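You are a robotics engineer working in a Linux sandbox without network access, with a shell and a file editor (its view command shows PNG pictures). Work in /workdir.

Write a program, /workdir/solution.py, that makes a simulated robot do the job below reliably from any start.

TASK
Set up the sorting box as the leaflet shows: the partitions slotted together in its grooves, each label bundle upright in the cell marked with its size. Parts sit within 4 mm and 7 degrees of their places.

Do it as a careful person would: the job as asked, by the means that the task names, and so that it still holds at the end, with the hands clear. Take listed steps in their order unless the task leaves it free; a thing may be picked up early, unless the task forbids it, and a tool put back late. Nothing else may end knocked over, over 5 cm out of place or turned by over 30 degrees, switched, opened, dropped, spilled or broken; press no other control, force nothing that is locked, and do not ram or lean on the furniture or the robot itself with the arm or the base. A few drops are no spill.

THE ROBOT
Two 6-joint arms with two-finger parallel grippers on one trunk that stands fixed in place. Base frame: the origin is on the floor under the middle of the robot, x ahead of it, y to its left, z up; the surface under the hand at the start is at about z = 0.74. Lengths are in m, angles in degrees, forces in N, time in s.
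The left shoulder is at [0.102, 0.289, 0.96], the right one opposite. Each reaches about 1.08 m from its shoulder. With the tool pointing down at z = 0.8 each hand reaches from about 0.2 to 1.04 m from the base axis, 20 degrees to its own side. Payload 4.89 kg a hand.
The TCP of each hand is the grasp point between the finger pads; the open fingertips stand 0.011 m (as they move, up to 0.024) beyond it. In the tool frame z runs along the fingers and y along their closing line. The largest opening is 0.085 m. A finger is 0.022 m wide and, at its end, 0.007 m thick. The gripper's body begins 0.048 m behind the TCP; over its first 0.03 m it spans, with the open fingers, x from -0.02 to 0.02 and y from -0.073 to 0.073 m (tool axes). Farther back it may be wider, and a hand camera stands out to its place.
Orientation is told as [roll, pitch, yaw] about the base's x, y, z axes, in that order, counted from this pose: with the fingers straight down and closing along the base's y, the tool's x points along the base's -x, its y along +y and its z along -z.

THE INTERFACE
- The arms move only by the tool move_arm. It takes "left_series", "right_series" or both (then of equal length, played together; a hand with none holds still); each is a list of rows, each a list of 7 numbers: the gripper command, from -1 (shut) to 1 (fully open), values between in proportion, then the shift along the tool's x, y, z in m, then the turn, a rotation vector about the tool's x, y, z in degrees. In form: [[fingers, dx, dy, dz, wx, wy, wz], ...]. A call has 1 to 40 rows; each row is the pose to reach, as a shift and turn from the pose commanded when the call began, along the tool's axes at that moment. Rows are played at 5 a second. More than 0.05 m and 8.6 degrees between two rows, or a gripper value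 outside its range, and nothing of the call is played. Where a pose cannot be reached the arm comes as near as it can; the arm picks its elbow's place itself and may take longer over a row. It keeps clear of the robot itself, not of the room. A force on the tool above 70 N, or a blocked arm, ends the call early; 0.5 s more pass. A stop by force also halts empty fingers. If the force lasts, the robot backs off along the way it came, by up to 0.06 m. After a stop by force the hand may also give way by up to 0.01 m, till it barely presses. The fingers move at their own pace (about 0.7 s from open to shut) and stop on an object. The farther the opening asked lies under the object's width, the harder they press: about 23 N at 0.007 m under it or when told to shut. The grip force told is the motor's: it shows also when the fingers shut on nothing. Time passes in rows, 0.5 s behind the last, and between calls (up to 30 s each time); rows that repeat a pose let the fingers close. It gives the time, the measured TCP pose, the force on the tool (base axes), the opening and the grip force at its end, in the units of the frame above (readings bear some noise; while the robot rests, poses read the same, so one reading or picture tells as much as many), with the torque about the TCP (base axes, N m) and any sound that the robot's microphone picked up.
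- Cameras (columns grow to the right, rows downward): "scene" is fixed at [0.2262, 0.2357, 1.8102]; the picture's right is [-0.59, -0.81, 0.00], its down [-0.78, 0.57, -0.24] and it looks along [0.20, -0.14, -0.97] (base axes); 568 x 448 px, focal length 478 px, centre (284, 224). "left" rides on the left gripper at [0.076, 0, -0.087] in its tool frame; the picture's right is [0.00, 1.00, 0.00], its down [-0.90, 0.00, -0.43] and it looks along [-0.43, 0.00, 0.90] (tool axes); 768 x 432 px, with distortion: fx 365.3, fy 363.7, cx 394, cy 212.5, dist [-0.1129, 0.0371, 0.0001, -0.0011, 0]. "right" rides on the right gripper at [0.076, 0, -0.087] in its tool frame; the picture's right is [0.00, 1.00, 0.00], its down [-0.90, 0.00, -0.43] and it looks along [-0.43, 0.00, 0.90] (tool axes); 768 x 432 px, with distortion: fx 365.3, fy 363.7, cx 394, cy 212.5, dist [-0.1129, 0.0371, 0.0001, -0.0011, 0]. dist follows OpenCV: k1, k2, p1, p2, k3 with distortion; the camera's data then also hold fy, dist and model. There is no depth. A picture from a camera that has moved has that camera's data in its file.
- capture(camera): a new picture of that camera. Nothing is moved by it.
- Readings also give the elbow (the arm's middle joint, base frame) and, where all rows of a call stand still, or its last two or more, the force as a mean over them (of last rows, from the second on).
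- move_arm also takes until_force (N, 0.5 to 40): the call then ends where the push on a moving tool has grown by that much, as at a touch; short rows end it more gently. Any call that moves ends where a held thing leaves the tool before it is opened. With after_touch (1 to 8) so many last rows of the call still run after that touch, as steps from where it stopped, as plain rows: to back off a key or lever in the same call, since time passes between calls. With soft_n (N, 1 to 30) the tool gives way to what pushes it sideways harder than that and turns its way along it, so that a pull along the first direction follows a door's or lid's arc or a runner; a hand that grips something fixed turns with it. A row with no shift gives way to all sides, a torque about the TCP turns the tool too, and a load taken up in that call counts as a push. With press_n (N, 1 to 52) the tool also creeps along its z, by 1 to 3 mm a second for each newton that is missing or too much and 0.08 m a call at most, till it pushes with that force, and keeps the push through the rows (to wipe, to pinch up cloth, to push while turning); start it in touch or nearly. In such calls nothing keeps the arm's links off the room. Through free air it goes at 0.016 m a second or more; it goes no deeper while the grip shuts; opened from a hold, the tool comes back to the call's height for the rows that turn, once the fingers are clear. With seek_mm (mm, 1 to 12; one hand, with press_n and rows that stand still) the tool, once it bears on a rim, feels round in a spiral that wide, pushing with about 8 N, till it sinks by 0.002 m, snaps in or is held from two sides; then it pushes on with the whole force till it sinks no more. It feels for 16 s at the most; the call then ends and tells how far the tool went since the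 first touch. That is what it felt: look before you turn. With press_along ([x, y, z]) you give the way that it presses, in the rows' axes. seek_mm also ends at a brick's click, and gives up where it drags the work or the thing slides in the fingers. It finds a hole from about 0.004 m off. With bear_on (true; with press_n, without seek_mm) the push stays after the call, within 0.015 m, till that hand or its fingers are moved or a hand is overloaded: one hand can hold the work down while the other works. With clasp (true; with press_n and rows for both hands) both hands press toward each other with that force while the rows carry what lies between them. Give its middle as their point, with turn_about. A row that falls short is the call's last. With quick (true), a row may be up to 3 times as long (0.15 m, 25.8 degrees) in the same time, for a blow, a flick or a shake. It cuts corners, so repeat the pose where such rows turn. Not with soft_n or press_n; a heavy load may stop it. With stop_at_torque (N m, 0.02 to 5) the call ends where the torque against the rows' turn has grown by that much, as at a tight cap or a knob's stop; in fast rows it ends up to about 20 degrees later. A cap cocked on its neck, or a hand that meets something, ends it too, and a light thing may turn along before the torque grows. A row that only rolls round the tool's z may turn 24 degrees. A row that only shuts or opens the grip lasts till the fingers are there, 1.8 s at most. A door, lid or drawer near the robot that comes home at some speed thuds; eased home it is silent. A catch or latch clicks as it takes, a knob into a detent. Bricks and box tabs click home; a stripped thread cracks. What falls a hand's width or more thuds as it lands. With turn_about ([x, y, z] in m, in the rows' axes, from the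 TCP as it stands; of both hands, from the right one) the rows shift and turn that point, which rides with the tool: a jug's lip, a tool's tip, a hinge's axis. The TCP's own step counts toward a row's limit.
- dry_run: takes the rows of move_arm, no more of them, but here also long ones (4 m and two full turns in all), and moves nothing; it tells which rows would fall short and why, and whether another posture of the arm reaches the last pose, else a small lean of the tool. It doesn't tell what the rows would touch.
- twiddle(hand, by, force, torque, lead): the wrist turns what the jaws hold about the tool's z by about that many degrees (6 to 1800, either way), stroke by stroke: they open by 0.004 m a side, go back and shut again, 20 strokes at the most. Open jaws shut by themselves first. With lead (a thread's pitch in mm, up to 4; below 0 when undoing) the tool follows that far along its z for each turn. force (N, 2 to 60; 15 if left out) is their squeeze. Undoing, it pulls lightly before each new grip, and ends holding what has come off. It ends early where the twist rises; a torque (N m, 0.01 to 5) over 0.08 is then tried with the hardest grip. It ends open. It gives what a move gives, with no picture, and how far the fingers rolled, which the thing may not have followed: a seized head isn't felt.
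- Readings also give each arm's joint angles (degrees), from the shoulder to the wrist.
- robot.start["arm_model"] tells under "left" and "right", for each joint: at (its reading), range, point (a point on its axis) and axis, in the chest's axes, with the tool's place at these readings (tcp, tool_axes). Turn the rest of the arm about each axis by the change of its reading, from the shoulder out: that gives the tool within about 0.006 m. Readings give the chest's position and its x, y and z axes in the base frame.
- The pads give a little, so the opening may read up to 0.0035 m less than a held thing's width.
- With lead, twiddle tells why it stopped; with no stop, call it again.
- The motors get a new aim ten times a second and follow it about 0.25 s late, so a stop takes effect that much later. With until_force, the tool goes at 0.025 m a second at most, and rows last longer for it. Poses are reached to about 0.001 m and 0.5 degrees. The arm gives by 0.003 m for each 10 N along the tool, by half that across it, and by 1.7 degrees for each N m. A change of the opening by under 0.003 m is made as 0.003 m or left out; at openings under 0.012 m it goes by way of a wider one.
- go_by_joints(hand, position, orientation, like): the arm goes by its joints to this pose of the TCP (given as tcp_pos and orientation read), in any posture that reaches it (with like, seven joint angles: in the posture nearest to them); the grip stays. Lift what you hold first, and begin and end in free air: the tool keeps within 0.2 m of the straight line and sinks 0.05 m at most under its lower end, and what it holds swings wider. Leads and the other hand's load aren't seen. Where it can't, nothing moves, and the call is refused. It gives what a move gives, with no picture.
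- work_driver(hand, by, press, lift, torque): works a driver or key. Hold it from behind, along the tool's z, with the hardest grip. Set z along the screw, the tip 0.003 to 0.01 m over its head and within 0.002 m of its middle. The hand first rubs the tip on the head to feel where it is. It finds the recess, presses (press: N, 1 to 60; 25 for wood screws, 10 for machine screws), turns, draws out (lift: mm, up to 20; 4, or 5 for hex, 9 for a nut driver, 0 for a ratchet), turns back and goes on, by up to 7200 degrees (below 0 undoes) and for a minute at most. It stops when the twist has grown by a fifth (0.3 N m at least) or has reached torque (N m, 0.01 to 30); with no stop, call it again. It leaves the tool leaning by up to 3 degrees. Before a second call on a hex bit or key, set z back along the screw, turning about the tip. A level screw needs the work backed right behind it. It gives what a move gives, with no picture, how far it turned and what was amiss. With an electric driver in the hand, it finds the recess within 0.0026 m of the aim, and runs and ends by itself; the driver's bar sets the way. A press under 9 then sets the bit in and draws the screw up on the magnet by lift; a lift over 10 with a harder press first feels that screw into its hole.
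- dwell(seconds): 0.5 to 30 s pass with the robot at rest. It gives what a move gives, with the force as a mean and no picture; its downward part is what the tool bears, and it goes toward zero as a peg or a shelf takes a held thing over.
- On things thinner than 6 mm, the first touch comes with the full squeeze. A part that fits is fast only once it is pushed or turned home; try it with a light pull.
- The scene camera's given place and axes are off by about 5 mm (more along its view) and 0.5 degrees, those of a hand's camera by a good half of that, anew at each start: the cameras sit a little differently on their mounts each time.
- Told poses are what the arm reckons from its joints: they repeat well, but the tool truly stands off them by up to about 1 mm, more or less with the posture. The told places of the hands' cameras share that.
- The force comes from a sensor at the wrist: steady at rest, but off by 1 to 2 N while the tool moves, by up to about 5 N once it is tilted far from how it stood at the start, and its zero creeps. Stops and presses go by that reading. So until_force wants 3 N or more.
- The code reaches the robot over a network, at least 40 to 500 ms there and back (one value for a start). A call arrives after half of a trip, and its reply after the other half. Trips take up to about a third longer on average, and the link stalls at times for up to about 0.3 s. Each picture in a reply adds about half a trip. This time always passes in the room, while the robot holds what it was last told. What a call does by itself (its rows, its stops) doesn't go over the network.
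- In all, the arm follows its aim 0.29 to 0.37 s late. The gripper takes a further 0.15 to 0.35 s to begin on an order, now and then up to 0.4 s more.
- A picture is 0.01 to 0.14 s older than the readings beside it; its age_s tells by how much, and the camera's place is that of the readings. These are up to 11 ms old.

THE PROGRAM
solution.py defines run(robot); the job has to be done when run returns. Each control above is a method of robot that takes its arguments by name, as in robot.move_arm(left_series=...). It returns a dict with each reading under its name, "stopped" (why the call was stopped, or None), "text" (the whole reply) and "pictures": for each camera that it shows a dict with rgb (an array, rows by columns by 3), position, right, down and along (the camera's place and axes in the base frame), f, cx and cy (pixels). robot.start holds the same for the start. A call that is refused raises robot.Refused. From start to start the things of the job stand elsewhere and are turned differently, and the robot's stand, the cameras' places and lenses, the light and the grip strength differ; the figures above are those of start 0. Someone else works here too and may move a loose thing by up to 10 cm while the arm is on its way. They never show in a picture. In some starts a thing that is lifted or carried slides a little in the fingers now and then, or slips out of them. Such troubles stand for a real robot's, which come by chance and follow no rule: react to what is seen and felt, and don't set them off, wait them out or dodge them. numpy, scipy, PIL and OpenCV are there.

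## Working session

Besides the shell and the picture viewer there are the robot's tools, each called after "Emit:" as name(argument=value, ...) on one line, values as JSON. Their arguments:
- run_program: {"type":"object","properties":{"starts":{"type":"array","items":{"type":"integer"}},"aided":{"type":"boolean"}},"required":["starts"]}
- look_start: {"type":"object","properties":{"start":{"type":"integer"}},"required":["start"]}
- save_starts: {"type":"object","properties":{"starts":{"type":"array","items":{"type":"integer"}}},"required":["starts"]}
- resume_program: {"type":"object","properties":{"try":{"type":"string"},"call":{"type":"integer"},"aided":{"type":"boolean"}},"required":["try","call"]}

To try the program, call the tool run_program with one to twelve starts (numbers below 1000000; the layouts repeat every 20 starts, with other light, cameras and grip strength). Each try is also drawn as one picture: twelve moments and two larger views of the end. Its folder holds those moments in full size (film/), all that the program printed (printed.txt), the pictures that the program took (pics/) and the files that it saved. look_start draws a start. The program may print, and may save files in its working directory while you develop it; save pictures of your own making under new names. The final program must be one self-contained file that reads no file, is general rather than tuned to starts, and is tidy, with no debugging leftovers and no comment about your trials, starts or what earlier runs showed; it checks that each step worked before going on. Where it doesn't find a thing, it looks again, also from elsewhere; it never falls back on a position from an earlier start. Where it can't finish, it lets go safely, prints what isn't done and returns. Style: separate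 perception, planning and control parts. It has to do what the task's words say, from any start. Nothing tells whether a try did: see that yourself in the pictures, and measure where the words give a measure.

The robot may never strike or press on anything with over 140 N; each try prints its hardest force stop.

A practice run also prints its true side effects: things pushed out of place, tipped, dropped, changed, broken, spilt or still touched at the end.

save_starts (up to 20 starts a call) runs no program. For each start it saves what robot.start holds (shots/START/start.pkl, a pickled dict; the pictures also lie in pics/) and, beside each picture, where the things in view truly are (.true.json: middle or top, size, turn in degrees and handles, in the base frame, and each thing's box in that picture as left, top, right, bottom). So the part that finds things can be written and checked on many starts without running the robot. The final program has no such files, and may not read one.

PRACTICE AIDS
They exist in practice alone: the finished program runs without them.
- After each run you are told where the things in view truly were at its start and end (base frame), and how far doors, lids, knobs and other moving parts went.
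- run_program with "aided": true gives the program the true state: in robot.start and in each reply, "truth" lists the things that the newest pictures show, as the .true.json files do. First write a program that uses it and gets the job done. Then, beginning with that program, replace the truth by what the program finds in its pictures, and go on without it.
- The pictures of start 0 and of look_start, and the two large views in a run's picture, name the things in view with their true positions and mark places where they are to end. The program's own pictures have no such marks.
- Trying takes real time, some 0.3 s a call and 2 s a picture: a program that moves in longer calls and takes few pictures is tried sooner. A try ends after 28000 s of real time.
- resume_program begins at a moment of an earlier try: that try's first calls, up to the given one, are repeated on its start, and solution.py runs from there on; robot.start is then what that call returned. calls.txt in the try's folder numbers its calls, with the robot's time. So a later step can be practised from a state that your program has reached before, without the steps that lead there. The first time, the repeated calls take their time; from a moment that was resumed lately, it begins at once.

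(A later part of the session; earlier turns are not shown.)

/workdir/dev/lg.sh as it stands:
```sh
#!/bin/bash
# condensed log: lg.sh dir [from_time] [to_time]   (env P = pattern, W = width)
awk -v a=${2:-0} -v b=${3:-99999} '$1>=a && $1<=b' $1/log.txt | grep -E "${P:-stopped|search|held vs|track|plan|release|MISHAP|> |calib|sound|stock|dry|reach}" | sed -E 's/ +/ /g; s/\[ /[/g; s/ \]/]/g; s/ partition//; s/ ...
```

Emit:
run_program(starts=[43,45,46,54,44,48])

```text
start 43: the program ran to its end; ended at 1080 s after 506 calls; force stops 1, the hardest at 80 N; side effects: none; picture: runs/014_start43/film.png
truly, at the start (base frame, m): long partition middle [0.505, 0.068, 0.766], turned -90.0 degrees; cross partition middle [0.43, 0.068, 0.77], turned -90.0 degrees; cross partition middle [0.355, 0.068, 0.77], turned -90.0 degrees; label bundle middle [0.515, -0.047, 0.773], turned 48.0 degrees; label bundle middle [0.247, -0.139, 0.755], turned -126.0 degrees; label bundle middle [0.435, -0.225, 0.773], turned -92.0 degrees; label bundle middle [0.539, -0.179, 0.773], turned 115.0 degrees; label bundle middle [0.458, -0.329, 0.773], turned -176.0 degrees; label bundle middle [0.286, -0.031, 0.773], turned 97.0 degrees; folded teal t-shirt middle [0.435, 0.286, 0.77], turned -89.0 degrees; folded teal t-shirt middle [0.441, 0.291, 0.75], turned -91.0 degrees; sorting box middle [0.43, -0.095, 0.772], turned -90.0 degrees; sorting box leaflet middle [0.742, -0.111, 0.873], turned -96.0 degrees; sorting board middle [0.425, -0.09, 0.749], turned -90.0 degrees; red t-shirt middle [0.585, -0.478, 0.767], its own corners (two of the hem, then the upper outer ends) [[0.674, -0.458, 0.746], [0.604, -0.399, 0.759], [0.53, -0.39, 0.755], [0.62, -0.579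, 0.745]], the middle of its top edge [0.478, -0.445, 0.758], 24% lying open; shirt tray middle [0.47, -0.485, 0.76], turned -90.0 degrees
truly, at the end (base frame, m): long partition middle [0.431, -0.04, 0.778], turned -91.0 degrees; cross partition middle [0.432, -0.016, 0.782], turned -1.0 degrees; cross partition middle [0.43, -0.064, 0.783], turned -1.0 degrees; label bundle middle [0.449, 0.007, 0.785], turned -90.0 degrees; label bundle middle [0.449, -0.041, 0.785], turned -92.0 degrees; label bundle middle [0.449, -0.09, 0.785], turned -91.0 degrees; label bundle middle [0.414, 0.008, 0.785], turned -91.0 degrees; label bundle middle [0.412, -0.039, 0.785], turned -91.0 degrees; label bundle middle [0.411, -0.087, 0.785], turned -91.0 degrees
Trying again: the box is not where it was.
Giving up: the long partition is not to be found.
Not in place: long partition, left cross partition
calls 506 pics 149 cpu 166

start 45: the program ran to its end; ended at 1443 s after 599 calls; force stops 0; side effects: none; picture: runs/014_start45/film.png
truly, at the start (base frame, m): long partition middle [0.555, 0.268, 0.766], turned -90.0 degrees; cross partition middle [0.48, 0.268, 0.77], turned -90.0 degrees; cross partition middle [0.405, 0.268, 0.77], turned -90.0 degrees; label bundle middle [0.36, 0.041, 0.773], turned 46.0 degrees; label bundle middle [0.598, 0.056, 0.773], turned -151.0 degrees; label bundle middle [0.589, -0.081, 0.773], turned 139.0 degrees; label bundle middle [0.365, 0.254, 0.773], turned 72.0 degrees; label bundle middle [0.433, -0.028, 0.773], turned -171.0 degrees; label bundle middle [0.358, -0.037, 0.773], turned 31.0 degrees; sorting box middle [0.48, 0.105, 0.772], turned -90.0 degrees; sorting board middle [0.475,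 0.11, 0.749], turned -90.0 degrees; sorting box leaflet middle [0.793, 0.11, 0.873], turned -80.0 degrees; folded teal t-shirt middle [0.485, 0.486, 0.77], turned -89.0 degrees; folded teal t-shirt middle [0.491, 0.491, 0.75], turned -91.0 degrees; red t-shirt middle [0.635, -0.278, 0.767], its own corners (two of the hem, then the upper outer ends) [[0.724, -0.258, 0.746], [0.654, -0.199, 0.759], [0.58, -0.19, 0.755], [0.67, -0.379, 0.745]], the middle of its top edge [0.528, -0.245, 0.758], 24% lying open; shirt tray middle [0.52, -0.285, 0.76], turned -90.0 degrees
truly, at the end (base frame, m): long partition middle [0.481, 0.106, 0.778], turned -90.0 degrees; cross partition middle [0.481, 0.082, 0.782], turned 180.0 degrees; cross partition middle [0.482, 0.13, 0.782], turned 180.0 degrees; label bundle middle [0.499, 0.154, 0.785], turned -91.0 degrees; label bundle middle [0.499, 0.107, 0.785], turned -91.0 degrees; label bundle middle [0.499, 0.059, 0.785], turned -91.0 degrees; label bundle middle [0.463, 0.154, 0.785], turned -92.0 degrees; label bundle middle [0.463, 0.108, 0.785], turned -89.0 degrees; label bundle middle [0.462, 0.059, 0.785], turned -90.0 degrees
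Trying again: the fingers have missed the bundle S.
Trying again: there is no room to take the long partition.
Giving up: the long partition is not to be found.
Not in place: long partition, left cross partition, right cross partition, bundle XXL
calls 599 pics 193 cpu 282

start 46: the program ran to its end; ended at 733 s after 354 calls; force stops 1, the hardest at 79 N; side effects: none; picture: runs/014_start46/film.png
truly, at the start (base frame, m): long partition middle [0.555, 0.168, 0.766], turned -90.0 degrees; cross partition middle [0.48, 0.168, 0.77], turned -90.0 degrees; cross partition middle [0.405, 0.168, 0.77], turned -90.0 degrees; label bundle middle [0.321, -0.032, 0.77], turned -48.0 degrees; label bundle middle [0.349, -0.16, 0.773], turned 116.0 degrees; label bundle middle [0.595, -0.018, 0.773], turned 98.0 degrees; label bundle middle [0.465, -0.104, 0.773], turned -175.0 degrees; label bundle middle [0.597, 0.118, 0.773], turned 174.0 degrees; label bundle middle [0.569, -0.175, 0.773], turned -1.0 degrees; red t-shirt middle [0.635, -0.378, 0.767], its own corners (two of the hem, then the upper outer ends) [[0.724, -0.358, 0.746], [0.654, -0.299, 0.759], [0.58, -0.29, 0.755], [0.67, -0.479, 0.745]], the middle of its top edge [0.528, -0.345, 0.758], 24% lying open; shirt tray middle [0.52, -0.385, 0.76], turned -90.0 degrees; yellow t-shirt middle [0.41, -0.377, 0.766], its own corners (two of the hem, then the upper outer ends) [[0.466, -0.332, 0.76], [0.463, -0.364, 0.745], [0.407, -0.349, 0.745], [0.464, -0.481, 0.745]], the middle of its top edge [0.376, -0.393, 0.748], 23% lying open; folded teal t-shirt middle [0.485, 0.386, 0.77], turned -89.0 degrees; folded teal t-shirt middle [0.491, 0.391, 0.75], turned -91.0 degrees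; sorting box middle [0.48, 0.005, 0.772], turned -90.0 degrees; sorting box leaflet middle [0.788, -0.016, 0.873], turned -83.0 degrees
truly, at the end (base frame, m): long partition middle [0.481, 0.004, 0.778], turned 90.0 degrees; cross partition middle [0.481, -0.02, 0.782], turned -180.0 degrees; cross partition middle [0.481, 0.028, 0.782], turned -180.0 degrees; label bundle middle [0.499, 0.051, 0.785], turned -90.0 degrees; label bundle middle [0.499, 0.004, 0.785], turned -90.0 degrees; label bundle middle [0.5, -0.045, 0.785], turned -90.0 degrees; label bundle middle [0.463, 0.052, 0.785], turned -90.0 degrees; label bundle middle [0.464, 0.004, 0.785], turned -89.0 degrees; label bundle middle [0.463, -0.044, 0.785], turned -90.0 degrees; sorting box middle [0.481, 0.004, 0.772], turned -90.0 degrees; sorting board middle [0.475, 0.01, 0.749], turned -90.0 degrees; sorting box leaflet middle [0.788, -0.016, 0.873], turned -83.0 degrees; folded teal t-shirt middle [0.485, 0.386, 0.77], turned -89.0 degrees; yellow t-shirt middle [0.41, -0.377, 0.766], its own corners (two of the hem, then the upper outer ends) [[0.466, -0.332, 0.76], [0.463, -0.364, 0.745], [0.407, -0.349, 0.745], [0.464, -0.481, 0.745]], the middle of its top edge [0.376, -0.393, 0.748], 23% lying open; folded teal t-shirt middle [0.491, 0.391, 0.75], turned -91.0 degrees; shirt tray middle [0.52, -0.385, 0.76], turned -90.0 degrees
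Trying again: the bundle XXXL does not go in.
Traceback (most recent call last):
  File "solution.py", line 1742, in run
    try: _run(robot)
         ~~~~^^^^^^^
  File "solution.py", line 1665, in run
    job.do()
    ~~~~~~^^
  File "solution.py", line 1645, in do
    if self.lookout.inspect():
       ~~~~~~~~~~~~~~~~~~~~^^
  File "solution.py", line 1697, in g
    r = f(*a, **k)
  File "solution.py", line 1440, in inspect
    if not (self.scene.track_box(views) and all([self.scene.track(views, part) for part in self.scene.parts])):
                                                 ~~~~~~~~~~~~~~~~^^^^^^^^^^^^^
  File "solution.py", line 1697, in g
    r = f(*a, **k)
  File "solution.py", line 861, in track
    racked = any(gap(holder.pose, part.pose)[0] < 5 * MM for holder in self.holders)
  File "solution.py", line 861, in <genexpr>
    racked = any(gap(holder.pose, part.pose)[0] < 5 * MM for holder in self.holders)
                 ~~~^^^^^^^^^^^^^^^^^^^^^^^^
  File "solution.py", line 70, in gap
    twist = to_twist(inverse(a) @ b)
                     ~~~~~~~~~~~^~~
ValueError: matmul: Input operand 1 does not have enough dimensions (has 0, gufunc core with signature (n?,k),(k,m?)->(n?,m?) requires 1)

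calls 354 pics 110 cpu 83

start 54: the program ran to its end; ended at 1551 s after 665 calls; force stops 0; side effects: none; picture: runs/014_start54/film.png
truly, at the start (base frame, m): long partition middle [0.555, 0.168, 0.766], turned -90.0 degrees; cross partition middle [0.48, 0.168, 0.77], turned -90.0 degrees; cross partition middle [0.405, 0.168, 0.77], turned -90.0 degrees; label bundle middle [0.597, -0.137, 0.773], turned 108.0 degrees; label bundle middle [0.414, -0.225, 0.773], turned 122.0 degrees; label bundle middle [0.386, -0.146, 0.773], turned -166.0 degrees; label bundle middle [0.37, 0.031, 0.773], turned -121.0 degrees; label bundle middle [0.515, -0.167, 0.773], turned 116.0 degrees; label bundle middle [0.354, 0.158, 0.773], turned -131.0 degrees; sorting box leaflet middle [0.765, -0.033, 0.873], turned -92.0 degrees; folded teal t-shirt middle [0.485, 0.386, 0.77], turned -89.0 degrees; red t-shirt middle [0.635, -0.378, 0.767], its own corners (two of the hem, then the upper outer ends) [[0.724, -0.358, 0.746], [0.654, -0.299, 0.759], [0.58, -0.29, 0.755], [0.67, -0.479, 0.745]], the middle of its top edge [0.528, -0.345, 0.758], 24% lying open; folded teal t-shirt middle [0.491, 0.391, 0.75], turned -91.0 degrees; shirt tray middle [0.52, -0.385, 0.76], turned -90.0 degrees; sorting box middle [0.48, 0.005, 0.772], turned -90.0 degrees; yellow t-shirt middle [0.41, -0.377, 0.766], its own corners (two of the hem, then the upper outer ends) [[0.466, -0.332, 0.76], [0.463, -0.364, 0.745], [0.407, -0.349, 0.745], [0.464, -0.481, 0.745]], the middle of its top edge [0.376, -0.393, 0.748], 23% lying open
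truly, at the end (base frame, m): cross partition middle [0.477, -0.02, 0.782], turned 0.0 degrees; cross partition middle [0.477, 0.027, 0.782], turned 0.0 degrees; label bundle middle [0.495, 0.051, 0.785], turned -90.0 degrees; label bundle middle [0.496, 0.003, 0.785], turned -89.0 degrees; label bundle middle [0.496, -0.045, 0.785], turned -90.0 degrees; label bundle middle [0.46, 0.05, 0.785], turned -90.0 degrees; label bundle middle [0.459, 0.003, 0.785], turned -91.0 degrees; label bundle middle [0.458, -0.045, 0.785], turned -90.0 degrees
Trying again: there is no room to take the long partition.
Trying again: there is no room to take the long partition.
Trying again: there is no room to take the long partition.
Giving up: the long partition is not to be found.
Not in place: long partition, left cross partition
calls 665 pics 235 cpu 364

start 44: the program ran to its end; ended at 1575 s after 819 calls; force stops 0; side effects: none; picture: runs/014_start44/film.png
truly, at the start (base frame, m): long partition middle [0.505, 0.168, 0.766], turned -90.0 degrees; cross partition middle [0.43, 0.168, 0.77], turned -90.0 degrees; cross partition middle [0.355, 0.168, 0.77], turned -90.0 degrees; label bundle middle [0.545, 0.032, 0.773], turned 156.0 degrees; label bundle middle [0.558, -0.157, 0.773], turned 108.0 degrees; label bundle middle [0.502, -0.223, 0.773], turned 72.0 degrees; label bundle middle [0.416, -0.124, 0.773], turned 89.0 degrees; label bundle middle [0.234, -0.21, 0.755], turned -69.0 degrees; label bundle middle [0.316, -0.003, 0.773], turned 59.0 degrees; folded teal t-shirt middle [0.435, 0.386, 0.77], turned -89.0 degrees; red t-shirt middle [0.585, -0.378, 0.767], its own corners (two of the hem, then the upper outer ends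) [[0.674, -0.358, 0.746], [0.604, -0.299, 0.759], [0.53, -0.29, 0.755], [0.62, -0.479, 0.745]], the middle of its top edge [0.478, -0.345, 0.758], 24% lying open; folded teal t-shirt middle [0.441, 0.391, 0.75], turned -91.0 degrees; sorting box leaflet middle [0.711, 0.041, 0.873], turned -94.0 degrees; shirt tray middle [0.47, -0.385, 0.76], turned -90.0 degrees; yellow t-shirt middle [0.36, -0.377, 0.766], its own corners (two of the hem, then the upper outer ends) [[0.416, -0.332, 0.76], [0.413, -0.364, 0.745], [0.357, -0.349, 0.745], [0.414, -0.481, 0.745]], the middle of its top edge [0.326, -0.393, 0.748], 23% lying open; sorting box middle [0.43, 0.005, 0.772], turned -90.0 degrees
truly, at the end (base frame, m): long partition middle [0.432, 0.005, 0.778], turned -90.0 degrees; cross partition middle [0.431, -0.019, 0.782], turned -180.0 degrees; cross partition middle [0.431, 0.029, 0.782], turned -180.0 degrees; label bundle middle [0.449, 0.053, 0.785], turned -90.0 degrees; label bundle middle [0.45, 0.005, 0.785], turned -90.0 degrees; label bundle middle [0.45, -0.043, 0.785], turned -91.0 degrees; label bundle middle [0.413, 0.054, 0.785], turned -89.0 degrees; label bundle middle [0.392, -0.165, 0.764], turned 180.0 degrees; label bundle middle [0.316, -0.003, 0.773], turned 59.0 degrees
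Giving up: the bundle XXL could not be put in.
Not in place: bundle XXL, bundle XXXL
calls 819 pics 136 cpu 167

start 48: the program ran to its end; ended at 1967 s after 1408 calls; force stops 0; side effects: none; picture: runs/014_start48/film.png
truly, at the start (base frame, m): long partition middle [0.505, 0.118, 0.766], turned -90.0 degrees; cross partition middle [0.43, 0.118, 0.77], turned -90.0 degrees; cross partition middle [0.355, 0.118, 0.77], turned -90.0 degrees; label bundle middle [0.42, -0.2, 0.773], turned 107.0 degrees; label bundle middle [0.558, -0.194, 0.773], turned -83.0 degrees; label bundle middle [0.327, -0.118, 0.773], turned 151.0 degrees; label bundle middle [0.489, -0.258, 0.773], turned 121.0 degrees; label bundle middle [0.321, -0.031, 0.773], turned -156.0 degrees; label bundle middle [0.265, -0.268, 0.769], turned 172.0 degrees; red t-shirt middle [0.585, -0.428, 0.767], its own corners (two of the hem, then the upper outer ends) [[0.674, -0.408, 0.746], [0.604, -0.349, 0.759], [0.53, -0.34, 0.755], [0.62, -0.529, 0.745]], the middle of its top edge [0.478, -0.395, 0.758], 24% lying open; shirt tray middle [0.47, -0.435, 0.76], turned -90.0 degrees; yellow t-shirt middle [0.36, -0.427, 0.766], its own corners (two of the hem, then the upper outer ends) [[0.416, -0.382, 0.76], [0.413, -0.414, 0.745], [0.357, -0.399, 0.745], [0.414, -0.531, 0.745]], the middle of its top edge [0.326, -0.443, 0.748], 23% lying open; sorting box leaflet middle [0.716, -0.071, 0.873], turned -83.0 degrees; sorting box middle [0.43, -0.045, 0.772], turned -90.0 degrees; folded teal t-shirt middle [0.435, 0.336, 0.77], turned -89.0 degrees; sorting board middle [0.425, -0.04, 0.749], turned -90.0 degrees
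truly, at the end (base frame, m): long partition middle [0.427, -0.044, 0.778], turned -90.0 degrees; cross partition middle [0.426, -0.068, 0.782], turned 0.0 degrees; cross partition middle [0.426, -0.02, 0.782], turned 0.0 degrees; label bundle middle [0.445, 0.004, 0.785], turned -90.0 degrees; label bundle middle [0.444, -0.044, 0.785], turned -90.0 degrees; label bundle middle [0.445, -0.092, 0.785], turned -90.0 degrees; label bundle middle [0.408, 0.004, 0.785], turned -90.0 degrees; label bundle middle [0.408, -0.043, 0.785], turned -89.0 degrees; label bundle middle [0.265, -0.268, 0.769], turned 172.0 degrees
Trying again: the fingers have missed the bundle XL.
Trying again: the bundle XXL has slipped out of the fingers.
Trying again: there is no room to take the bundle XXXL.
Trying again: there is no room to take the bundle XXXL.
Trying again: there is no room to take the bundle XXXL.
Trying again: there is no room to take the bundle XXXL.
Trying again: there is no room to take the bundle XXXL.
Trying again: there is no room to take the bundle XXXL.
Trying again: there is no room to take the bundle XXXL.
Trying again: there is no room to take the bundle XXXL.
Trying again: there is no room to take the bundle XXXL.
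Trying again: there is no room to take the bundle XXXL.
Trying again: there is no room to take the bundle XXXL.
Trying again: there is no room to take the bundle XXXL.
Trying again: there is no room to take the bundle XXXL.
Trying again: there is no room to take the bundle XXXL.
Trying again: there is no room to take the bundle XXXL.
Trying again: there is no room to take the bundle XXXL.
Trying again: there is no room to take the bundle XXXL.
Trying again: there is no room to take the bundle XXXL.
Trying again: there is no room to take the bundle XXXL.
Trying again: there is no room to take the bundle XXXL.
Giving up: the bundle XXXL could not be put in.
Not in place: long partition, bundle XXXL
calls 1408 pics 245 cpu 282
```

```bash
cd /workdir; wc -l src/*.py; for s in 43 46; do echo == $s; grep -B9 -A6 -E "stopped in row [0-9]+ \([a-z ]+\): (force|the force on the tool (rose|was|went|exc)|blocked|.*70)" runs/014_start$s/log.txt | sed -E 's/ +/ /g; s/\[ /[/g; s/ \]/]/g' | cut -c1-200; done; grep -h stopped runs/014_*/log.txt | sed -E 's/.*stopped in row [0-9]+//' | sort | uniq -c
```

```text
  159 src/10_geometry.py
  220 src/20_models.py
  222 src/30_view.py
  175 src/35_search.py
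  158 src/38_scene.py
  251 src/40_plan.py
  127 src/50_control.py
  132 src/55_lookout.py
  226 src/60_job.py
 1670 total
== 43
== 46
      3  (left hand): the force on the tool changed by as muc
     28  (left hand): the force on the tool changed by as much
      1  (left hand): the force on the tool passed its limit a
      1  (left hand): the held thing left the tool; the comman heard: thud
      1  (right hand): the force on the tool passed its limit 
```

```bash
cd /workdir && for s in 43 46; do echo == $s; grep -B9 -A7 "passed its limit" runs/014_start$s/log.txt | sed -E 's/ +/ /g; s/\[ /[/g; s/ \]/]/g' | cut -c1-200; done
```

```text
== 43
 594.9 plan left bundle XXL ('grasp', '[-7. 0. 33.4] [127.3 -127.3 0.]', 42, 62, 'cost 6.7', False)
 594.9 > pick left bundle XXL
 600.0 #298 l rows 16 at [459. -321.6 841.3] off [0.2 0.9 -0.7] [-0.1 -0. -0.2] op 62.3 F [-1.1 -0.3 -0.4] j7 -33 
 603.0 #299 l rows 11 feel at [458.8 -321.9 805.9] off [0.1 0.7 -0.3] [-0.1 -0. -0.2] op 62.3 F [0.3 0.4 -1.3] j7 -33 
 605.3 #300 l rows 5 at [458.7 -321.9 806.1] off [0.1 0.5 -0.4] [-0. -0. -0.2] op 41.8 F [0.2 0.4 -1.3] j7 -33 
 607.5 #301 l rows 7 at [458.8 -322. 826.] off [-0.1 0.5 -0.3] [-0. -0. -0.1] op 41.8 F [0.1 0.5 -1.9] j7 -33 
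 609.4 #302 l rows 6 at [458.5 -322. 888.4] off [-0. 0.1 0.5] [-0. -0. -0.1] op 41.8 F [-0.5 -0.8 -1.9] j7 -33 
 609.4 > insert
 614.4 #303 r rows 21 at [491.1 -392. 999.7] off [-0.1 0.3 -1.3] [-0.5 0. -0.4] op 85.0 F [-2.3 -1.7 3.8] j7 -104 
 616.0 #304 r rows 9 at [521. -344.4 981.2] off [4. 69. -63.8] [-4.6 3.7 21.3] op 85.0 F [1.3 -0.9 2.8] j7 -125 stopped in row 6 (left hand): the force on the tool passed its limit a
 619.7 #305 l rows 15 at [401.1 -83.9 853.] off [2.9 10.3 31.3] [3.5 4.5 -2.5] op 41.8 F [2.1 -6.3 3.7] j7 44 
 622.5 #306 l rows 10 feel at [403. -92.5 869.1] off [1.1 1.7 3.2] [-0.4 0.3 -0.1] op 41.8 F [-0.6 0.1 -1.5] j7 44 
 622.5 #307 capture left
 622.5 #308 capture right
 622.5 follow box q0.23 [-1.1 0.8 -0.] [-0. 0. -0.5]
 622.5 MISHAP the box is not where it was
 622.5 > recover
== 46
 584.8 > pick left bundle XXXL
 588.0 #276 l rows 6 at [570.4 -175.3 843.2] off [-0.2 -0.6 0.3] [-0.1 -0.1 0.] op 50.5 F [0.1 -0.2 -0.5] j7 38 
 591.0 #277 l rows 11 feel at [570.2 -175.2 808.2] off [0. -0.3 0.3] [-0.1 0. 0.] op 50.5 F [-0.4 0.6 0.4] j7 38 
 593.3 #278 l rows 5 at [570.2 -175.2 808.3] off [0. -0.3 0.2] [-0.1 -0.1 0.] op 30.0 F [-0.2 0.1 0.8] j7 38 
 595.4 #279 l rows 7 at [569.9 -175.1 828.3] off [0.3 -0.2 0.2] [-0.1 0. 0.] op 30.0 F [0. -0.1 -0.8] j7 38 
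 597.4 #280 l rows 6 at [569.8 -175. 889.4] off [0.4 -0. 0.2] [-0.1 0. 0.] op 30.0 F [-0.3 -0.2 -0.2] j7 38 
 597.4 > insert
 602.3 #281 r rows 21 at [531.8 -318.3 998.9] off [-0.1 -0.8 -0.2] [-0. 0.2 -0.1] op 85.0 F [0.2 -0.7 -1.4] j7 -95 
 604.8 #282 r rows 9 at [602.9 -185.1 938.5] off [1.1 10.4 -8.8] [-1.3 -0. 1.4] op 85.0 F [-33.8 -36.3 23.6] j7 -131 
 606.4 #283 l rows 16 at [573.1 -142.4 880.4] off [-98.7 108.3 6.] [4.8 3.3 -83.6] op 30.0 F [0.4 3.7 -0.6] j7 30 stopped in row 5 (right hand): the force on the tool passed its limit 
 607.6 #284 l rows 21 feel at [572. -140.7 880.1] off [-48.9 -5.4 -3.8] [0.8 1.9 -28.6] op 30.0 F [0.4 0.7 -0.1] j7 29 stopped in row 3 (left hand): the force on the tool changed by as much
 607.6 #285 capture left
 607.6 #286 capture right
 607.6 follow box q0.80 [-0.3 -0.1 -0.] [-0. 0. -0.1]
 607.6 follow bundle XXXL q0.95 [0.5 0.4 0.5] [0. -0.5 0.]
 607.6 held vs seat True [97.1 104.7 60.3] [-4.5 3.2 83.] dbg35
 609.5 #287 l rows 21 feel at [571.3 -139.6 880.] off [-49.2 -5. -4.3] [0.9 1.9 -28.1] op 30.0 F [-0.3 1. 0.1] j7 28 stopped in row 3 (left hand): the force on the tool changed by as much
```

```bash
cd /workdir && for s in 43 45 54; do echo == $s; awk '/> inspect/{p=1} p' runs/014_start$s/log.txt | grep -E "follow|track|search|plan|stock" | head -22 | sed -E 's/ +/ /g; s/\[ /[/g; s/ \]/]/g; s/ partition//; s/bundle //' | grep -vE "(follow|track) (S|M|L|XL|XXL|XXXL) .*(q1|q0.9|True seated True)" | cut -c1-120; done; for s in 45 48; do echo == $s; grep -B7 -A1 "MISHAP the fingers" runs/014_start$s/log.txt | sed -E 's/ +/ /g; s/\[ /[/g; s/ \]/]/g' | cut -c1-190;  grep -A40 "MISHAP the fingers" runs/014_start$s/log.txt | grep -E "search|stock|follow" | sed -E 's/ +/ /g; s/\[ /[/g; s/ \]/]/g' | cut -c1-100; done
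```

```text
== 43
 773.1 follow box q0.95 [-0.1 0.1 0.] [0. 0. -0.]
 773.1 follow long q0.42 [1.8 -1.5 -0.8] [2.6 -2.7 0.7]
 773.1 track long False seated True [0.2 0. -0.3] [0.2 -0.1 -0.] dbg42
 773.1 follow left cross q0.89 [-1. -0.8 0.1] [-1.1 0.6 0.]
 773.1 track left cross True seated True [-0.2 0.2 0.5] [0.1 -0.3 0.1] 
 773.1 follow right cross q0.94 [0.4 0.1 0.2] [0.3 -0.4 -0.]
 773.1 track right cross True seated True [0.2 0.6 0.4] [0.8 0.3 -0.] 
 781.9 search box q0.82 [432. -40.1 749.8] [-0.1 -0.2 -91.6]
 800.8 follow box q0.98 [-0.1 -0.3 -0.1] [0. 0. 0.1]
 800.8 follow long q0.39 [-0.8 1.3 -9.2] [2.1 2.6 0.1]
== 45
 820.6 follow box q0.92 [0.2 -0.2 0.] [0. 0. 0.]
 820.6 follow long q0.69 [0.9 -1.9 3.6] [-3.5 -4. -0.1]
 820.6 track long True seated False [2.4 -1.8 3.9] [-3.3 -3.8 -0.] 
 820.6 follow left cross q0.86 [-1. 0.7 0.3] [0.5 -1.1 -0.4]
 820.6 track left cross True seated True [-0.7 0.5 -0.] [0.5 -1.1 -0.] 
 820.6 follow right cross q0.88 [-0.2 -0.7 0.6] [-1. 0.2 0.1]
 820.6 track right cross True seated True [0.3 -1. 0.4] [-1.3 -0.2 0.1] 
 820.6 follow XL q0.86 [0.5 0.2 -0.2] [0.4 -0.7 -0.5]
 820.6 follow XXL q0.81 [0.2 -0.1 -0.1] [0.1 -0. -0.2]
 832.4 follow long q0.43 [2.9 2.1 1.] [4.5 4.6 -0.]
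 832.4 track long False seated False [2.4 -1.8 3.9] [-3.3 -3.8 -0.] dbg45
 852.8 follow box q0.94 [-0.1 -0. -0.] [0. -0. -0.]
== 54
 673.6 follow box q0.61 [-1.6 -0.1 -0.] [0. -0. -1.1]
 673.6 follow long q0.47 [3.1 6.5 -8.6] [4.7 7.8 1.7]
 673.6 track long False seated True [0.3 0.4 0.1] [0.1 -0. 0.] dbg46
 673.6 follow left cross q0.71 [0.6 0.7 -3.6] [1.1 0.5 1.]
 673.6 track left cross True seated False [0.6 1.1 -3.6] [1.7 0.3 1.] 
 673.6 follow right cross q0.83 [-0.4 0.2 -3.4] [-0.8 -0.7 0.9]
 673.6 track right cross True seated True [-0.1 0.1 -3.2] [-0.9 -0.4 0.8] 
 673.6 track S True seated False [-0.9 -0.3 -3.3] [1.3 0.9 0.9] 
 673.6 track M True seated False [0.3 0.7 -3.7] [0.1 -0.3 1.4] 
 673.6 track L True seated False [2.2 1.5 -3.7] [0.4 -1.3 0.5] 
 673.6 track XL True seated False [0.7 -1. -3.4] [-0.4 1.1 1.4] 
 673.6 follow XXL q0.87 [0.4 -0.6 -3.2] [-0.4 0. 1.4]
 673.6 track XXL True seated False [1. -0.8 -3.5] [-0.5 -0.5 -0.4] 
 673.6 track XXXL True seated False [2.7 -1.1 -3.6] [0.1 -1.6 0.9] 
 682.5 search box q0.80 [477.5 3.5 751.9] [0. 0. -89.7]
 701.3 follow box q0.87 [-0.3 0. -0.1] [0. 0. 0.1]
 701.3 follow long q0.55 [-2.9 2.1 2.6] [2.8 2.9 -0.2]
== 45
 337.8 > pick left bundle S
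 344.1 #155 l rows 21 at [358.9 40.3 889.6] off [0.4 -0.5 -0.4] [0. -0.2 0.1] op 50.4 F [0.4 -0.7 -0.3] j7 66 
 346.1 #156 l rows 6 at [358.5 40.6 842.8] off [0.6 0.1 0.1] [0. 0.3 0.] op 50.4 F [-0.3 -0.5 0.5] j7 82 
 349.2 #157 l rows 11 feel at [359. 40.6 808.2] off [0.1 -0.1 -0.3] [0. 0.3 0.] op 50.4 F [-0.3 -0.3 0.] j7 82 
 351.6 #158 l rows 5 at [359. 40.6 808.2] off [0.1 -0.1 -0.2] [0. 0. 0.] op 0.0 F [-0.1 -0.5 0.1] j7 82 
 354.1 #159 l rows 5 at [359. 40.6 808.2] off [0.1 -0.1 -0.2] [0. 0. 0.] op 50.0 F [0. -0.4 0.] j7 82 
 356.1 #160 l rows 6 at [358.7 40.8 843.2] off [0.3 0.2 -0.2] [0. 0. 0.] op 50.0 F [-0.4 -0.4 -0.9] j7 82 
 356.1 MISHAP the fingers have missed the bundle S
 356.1 > recover
 364.4 search box q0.72 [479.8 106.6 749.1] [0.2 0.2 -90.5]
 384.4 follow box q0.86 [0.4 0.3 0.1] [-0. -0. -0.]
 384.4 follow long partition q1.00 [0.9 0. 0.1] [-0.1 0.2 0.]
 384.4 follow left cross partition q0.89 [0.1 -0.1 0.1] [-0.2 0.3 -0.1]
 384.4 follow right cross partition q0.88 [0.6 -0.1 -0.2] [-0.2 0. 0.]
 384.4 follow bundle S q-0.43 [-0.1 0.2 -1.7] [0.9 -1.3 -1.3]
 384.4 follow bundle M q0.87 [0.1 0. -0.] [0.2 -0.1 0.]
 384.4 follow bundle L q0.83 [0.2 0. 0.1] [0. -0.1 0.2]
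 384.4 follow bundle XL q0.93 [-0.5 -0.4 -0.8] [-1.2 -0.5 0.5]
 384.4 follow bundle XXL q0.82 [0.1 -0. -0.] [0.1 -0.1 -0.]
 384.4 follow bundle XXXL q0.97 [-0.1 0.1 -0.1] [0. 0. 0.1]
 384.4 search bundle S q0.75 [370.7 125.1 773.1] [-0. 0.2 43.9]
 384.4 stock dbg17 missing []
 404.8 follow bundle S q1.00 [0.2 -0.1 0.2] [-0.5 -0.4 0.1]
== 48
 473.4 plan left bundle XL ('grasp', '[0. 0. 34.7] [180. -0. 0.]', 30, 50, 'cost 0.1', False)
 473.4 > pick left bundle XL
 477.5 #213 l rows 6 at [488.3 -257.6 842.5] off [-0.2 0.6 0.1] [-0. 0.2 -0.4] op 50.4 F [0.1 0.3 0.1] j7 -10 
 480.6 #214 l rows 11 feel at [488.2 -257.8 807.7] off [-0.3 0.3 -0.1] [-0. 0.2 -0.4] op 50.4 F [0.5 1.2 0.3] j7 -10 
 483.3 #215 l rows 5 at [488.2 -257.8 807.7] off [-0.2 0.2 -0.1] [-0. 0.2 0.1] op 0.0 F [0.7 0.9 1.1] j7 -11 
 485.9 #216 l rows 5 at [488.2 -257.8 807.7] off [-0.2 0.2 -0.1] [-0. 0.1 0.1] op 49.7 F [0.5 0.9 1.1] j7 -11 
 488.0 #217 l rows 6 at [488.4 -257.7 842.6] off [-0.1 0.5 0.1] [-0. 0.2 0.1] op 49.7 F [0.4 0.8 -0.4] j7 -11 
 488.0 MISHAP the fingers have missed the bundle XL
 488.0 > recover
 496.8 search box q0.85 [425.1 -44.4 750.] [0.2 -0.2 -90.2]
 517.7 follow box q0.94 [-0.2 0.3 -0.1] [-0. -0. 0.]
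 517.7 follow long partition q1.01 [1.2 -0.1 -0.1] [-0.3 -0.1 0.2]
 517.7 follow left cross partition q0.92 [0.1 -0.1 0.3] [-0.2 -0.9 0.1]
 517.7 follow right cross partition q0.88 [0. -0.2 -0.3] [-0.1 -0.3 -0.2]
 517.7 follow bundle S q0.90 [-0.1 0. -0.1] [-0.2 0.6 0.4]
 517.7 follow bundle M q0.94 [0.3 -0.7 -0.4] [-1.8 -0.9 -0.2]
 517.7 follow bundle L q0.92 [-0.6 0.2 -0.6] [0.7 0.7 -0.6]
 517.7 follow bundle XL q-0.35 [-0.4 0.2 0.8] [3.7 0.7 2.]
 517.7 follow bundle XXL q1.00 [0. 0. 0.3] [0.1 -0. 0.1]
 517.7 follow bundle XXXL q1.05 [-0. -0.1 0.1] [-0.1 -0.1 0.]
 517.7 search bundle XL q1.04 [488.8 -180.1 773.2] [-0.1 -0.1 117.3]
 517.7 stock dbg27 missing []
 537.2 follow bundle XL q1.08 [0.1 -0.3 -0.2] [-0.1 -0.1 0.4]
```

```bash
cd /workdir && echo == 44; P="plan|track|install|MISHAP" dev/lg.sh runs/014_start44 | awk '/install XXL/{p=1} p' | head -14; echo == 48; P="plan|track|install|MISHAP|dry|search|left the tool" W=200 dev/lg.sh runs/014_start48 | awk '/install XXL/{p=1} p' | sed -E 's/#[0-9]+ dry//; s/ hand would fall short: row//' | cut -c1-170 | awk '!s[substr($0,8,60)]++' | head -34
```

```text
== 44
 554.9 > install XXL
 730.0 track XXL True seated False [215.7 -179.7 -30.6] [88.4 16.4 16.7] dbg39
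 730.0 plan left XXL ('grasp', '[0. 0. 21.4] [-69.3 -69.3 69.3]', 42, 62, 'cost 2.9', '[391.8 -164.5 764.3] [0. 127.3 127.3]')
 783.7 track XXL True seated False [-169.6 21.5 -21.3] [69.7 69.5 69.1] dbg40
 783.7 plan left XXL ('grasp', '[0. 0. 21.4] [-69.3 69.3 -69.3]', 42, 62, 'cost 2.4', '[391.8 -164.5 764.3] [0. 127.3 127.3]')
 828.3 track XXL True seated False [-170.3 21.5 -21.1] [69.9 69.3 68.7] dbg41
 828.3 plan left XXL ('grasp', '[0. 0. 21.4] [-69.3 69.3 -69.3]', 42, 62, 'cost 2.4', '[391.8 -164.5 764.3] [0. 127.3 127.3]')
 872.9 track XXL True seated False [170.3 -21.2 -20.7] [-69.8 -69.5 68.8] dbg42
 872.9 plan left XXL ('grasp', '[0. 0. 21.4] [69.3 69.3 69.3]', 42, 62, 'cost 2.4', '[391.8 -164.5 764.3] [-90. -0. -0.]')
 916.9 track XXL True seated False [-170.4 21.7 -20.5] [-69.7 69.9 -68.9] dbg43
 916.9 plan left XXL ('grasp', '[0. 0. 21.4] [69.3 69.3 69.3]', 42, 62, 'cost 2.4', '[391.8 -164.5 764.3] [-90. -0. -0.]')
 961.3 track XXL True seated False [171.1 -21.5 -21.3] [-69.9 -69.3 68.7] dbg44
 961.3 plan left XXL ('grasp', '[0. 0. 21.4] [69.3 69.3 69.3]', 42, 62, 'cost 2.4', '[391.8 -164.5 764.3] [-90. -0. -0.]')
1005.6 track XXL True seated False [170.7 -21.5 -20.9] [-69.9 -69.5 68.9] dbg45
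== 48
 583.3 > install XXL
 602.7 track XXL True seated False [-12.7 -88.2 -11.9] [-0.1 -0.5 -66.] dbg32
 602.7 plan left XXL ('grasp', '[0. 0. 34.7] [180. -0. 0.]', 30, 50, 'cost 0.5', False)
 626.2 #276 l rows 13 at [349.4 -35.5 889.8] off [-8.6 58. -3.7] [-0.1 0.3 43.6] op 0.0 F [-0.6 1. 0.3] j7 89 STOP5 held thing left the tool; the comman heard: thud
 626.2 MISHAP the XXL has slipped out of the fingers
 633.9  left 7, 8 (row 7: joint 6 at its end (1 is at the shoulder); short by 0.001 m and 94.0 degrees; another posture of the arm 
 642.3 track XXL False seated False [-8.5 -58.3 -11.7] [-0.1 -0.3 -43.6] dbg33
 662.5 search_fallen XXL q1.04 [328.4 -32.4 773.3] [0.1 -0.1 31.] dbg34
 676.0 track XXL True seated False [-11.4 -78.9 -12.] [-0.2 -0.3 -59.1] dbg35
 718.4 track XXL True seated True [-1.5 -1. -0.1] [-0.5 -0.6 0.9] dbg38
 718.4 > install XXXL
 727.4  left 4, 5 (row 4: the arm would meet the other arm; short by 0.014 m and 5.0 degrees; no clear posture reaches the last pos
 739.5 track XXXL True seated False [-176.4 142.6 -16.3] [-11.4 13.5 82.3] dbg39
 739.5  left 2, 3, 4 (row 2: the arm would meet the other arm; short by 0.035 m and 7.0 degrees; no clear posture reaches the last 
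 739.5  left 6, 7, 8, 9, 10 (row 6: the arm would meet the other arm; short by 0.006 m and 12.0 degrees; no clear posture reaches t
 739.5  left 5, 6, 7 (row 5: the arm would meet the other arm; short by 0.025 m and 25.0 degrees; no clear posture reaches the last
 739.5  left 3, 4, 5, 6, 7 (row 3: the arm would meet the other arm; short by 0.008 m and 8.0 degrees; no clear posture reaches the
 739.5  left 4, 5, 6, 7 (row 4: the arm would meet the other arm; short by 0.005 m and 5.0 degrees; no clear posture reaches the la
 739.5 plan left XXXL None
 752.2  right 4, 5, 6, 7, 8 (row 4: the arm would meet the robot's body; short by 0.096 m and 10.0 degrees; another posture of the 
 752.2  right 3, 4, 5, 6, 7, 8 (row 3: the arm would meet the robot's body; short by 0.006 m and 1.0 degrees; another posture of th
 752.2 plan right XXXL None
 752.2 MISHAP there is no room to take the XXXL
 762.6 search box q0.84 [425. -44.6 750.3] [-0.1 0. -90.1]
 803.3 track XXXL True seated False [-176.1 142.6 -17.5] [-11.5 13.6 82.2] dbg41
 803.3  left 1, 2, 3 (row 1: the arm would meet the other arm; short by 0.035 m and 7.0 degrees; no clear posture reaches the last 
 803.3  left 5, 6, 7, 8, 9 (row 5: the arm would meet the other arm; short by 0.006 m and 12.0 degrees; no clear posture reaches th
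 803.3  left 4, 5, 6 (row 4: the arm would meet the other arm; short by 0.024 m and 25.0 degrees; no clear posture reaches the last
 803.3  left 2, 3, 4, 5, 6 (row 2: the arm would meet the other arm; short by 0.008 m and 9.0 degrees; no clear posture reaches the
 803.3  left 3, 4, 5, 6 (row 3: the arm would meet the other arm; short by 0.005 m and 5.0 degrees; no clear posture reaches the la
 826.5 search box q0.81 [424.8 -44.8 750.1] [-0. 0.1 -90.1]
 867.5 track XXXL True seated False [-176.1 142.7 -17.3] [-11.6 13.7 82.2] dbg43
 890.3 search box q0.81 [425. -44.2 750.9] [0.3 0.1 -90.2]
 931.5 track XXXL True seated False [-176.4 142.6 -16.6] [-11.3 13.7 82.3] dbg45
```

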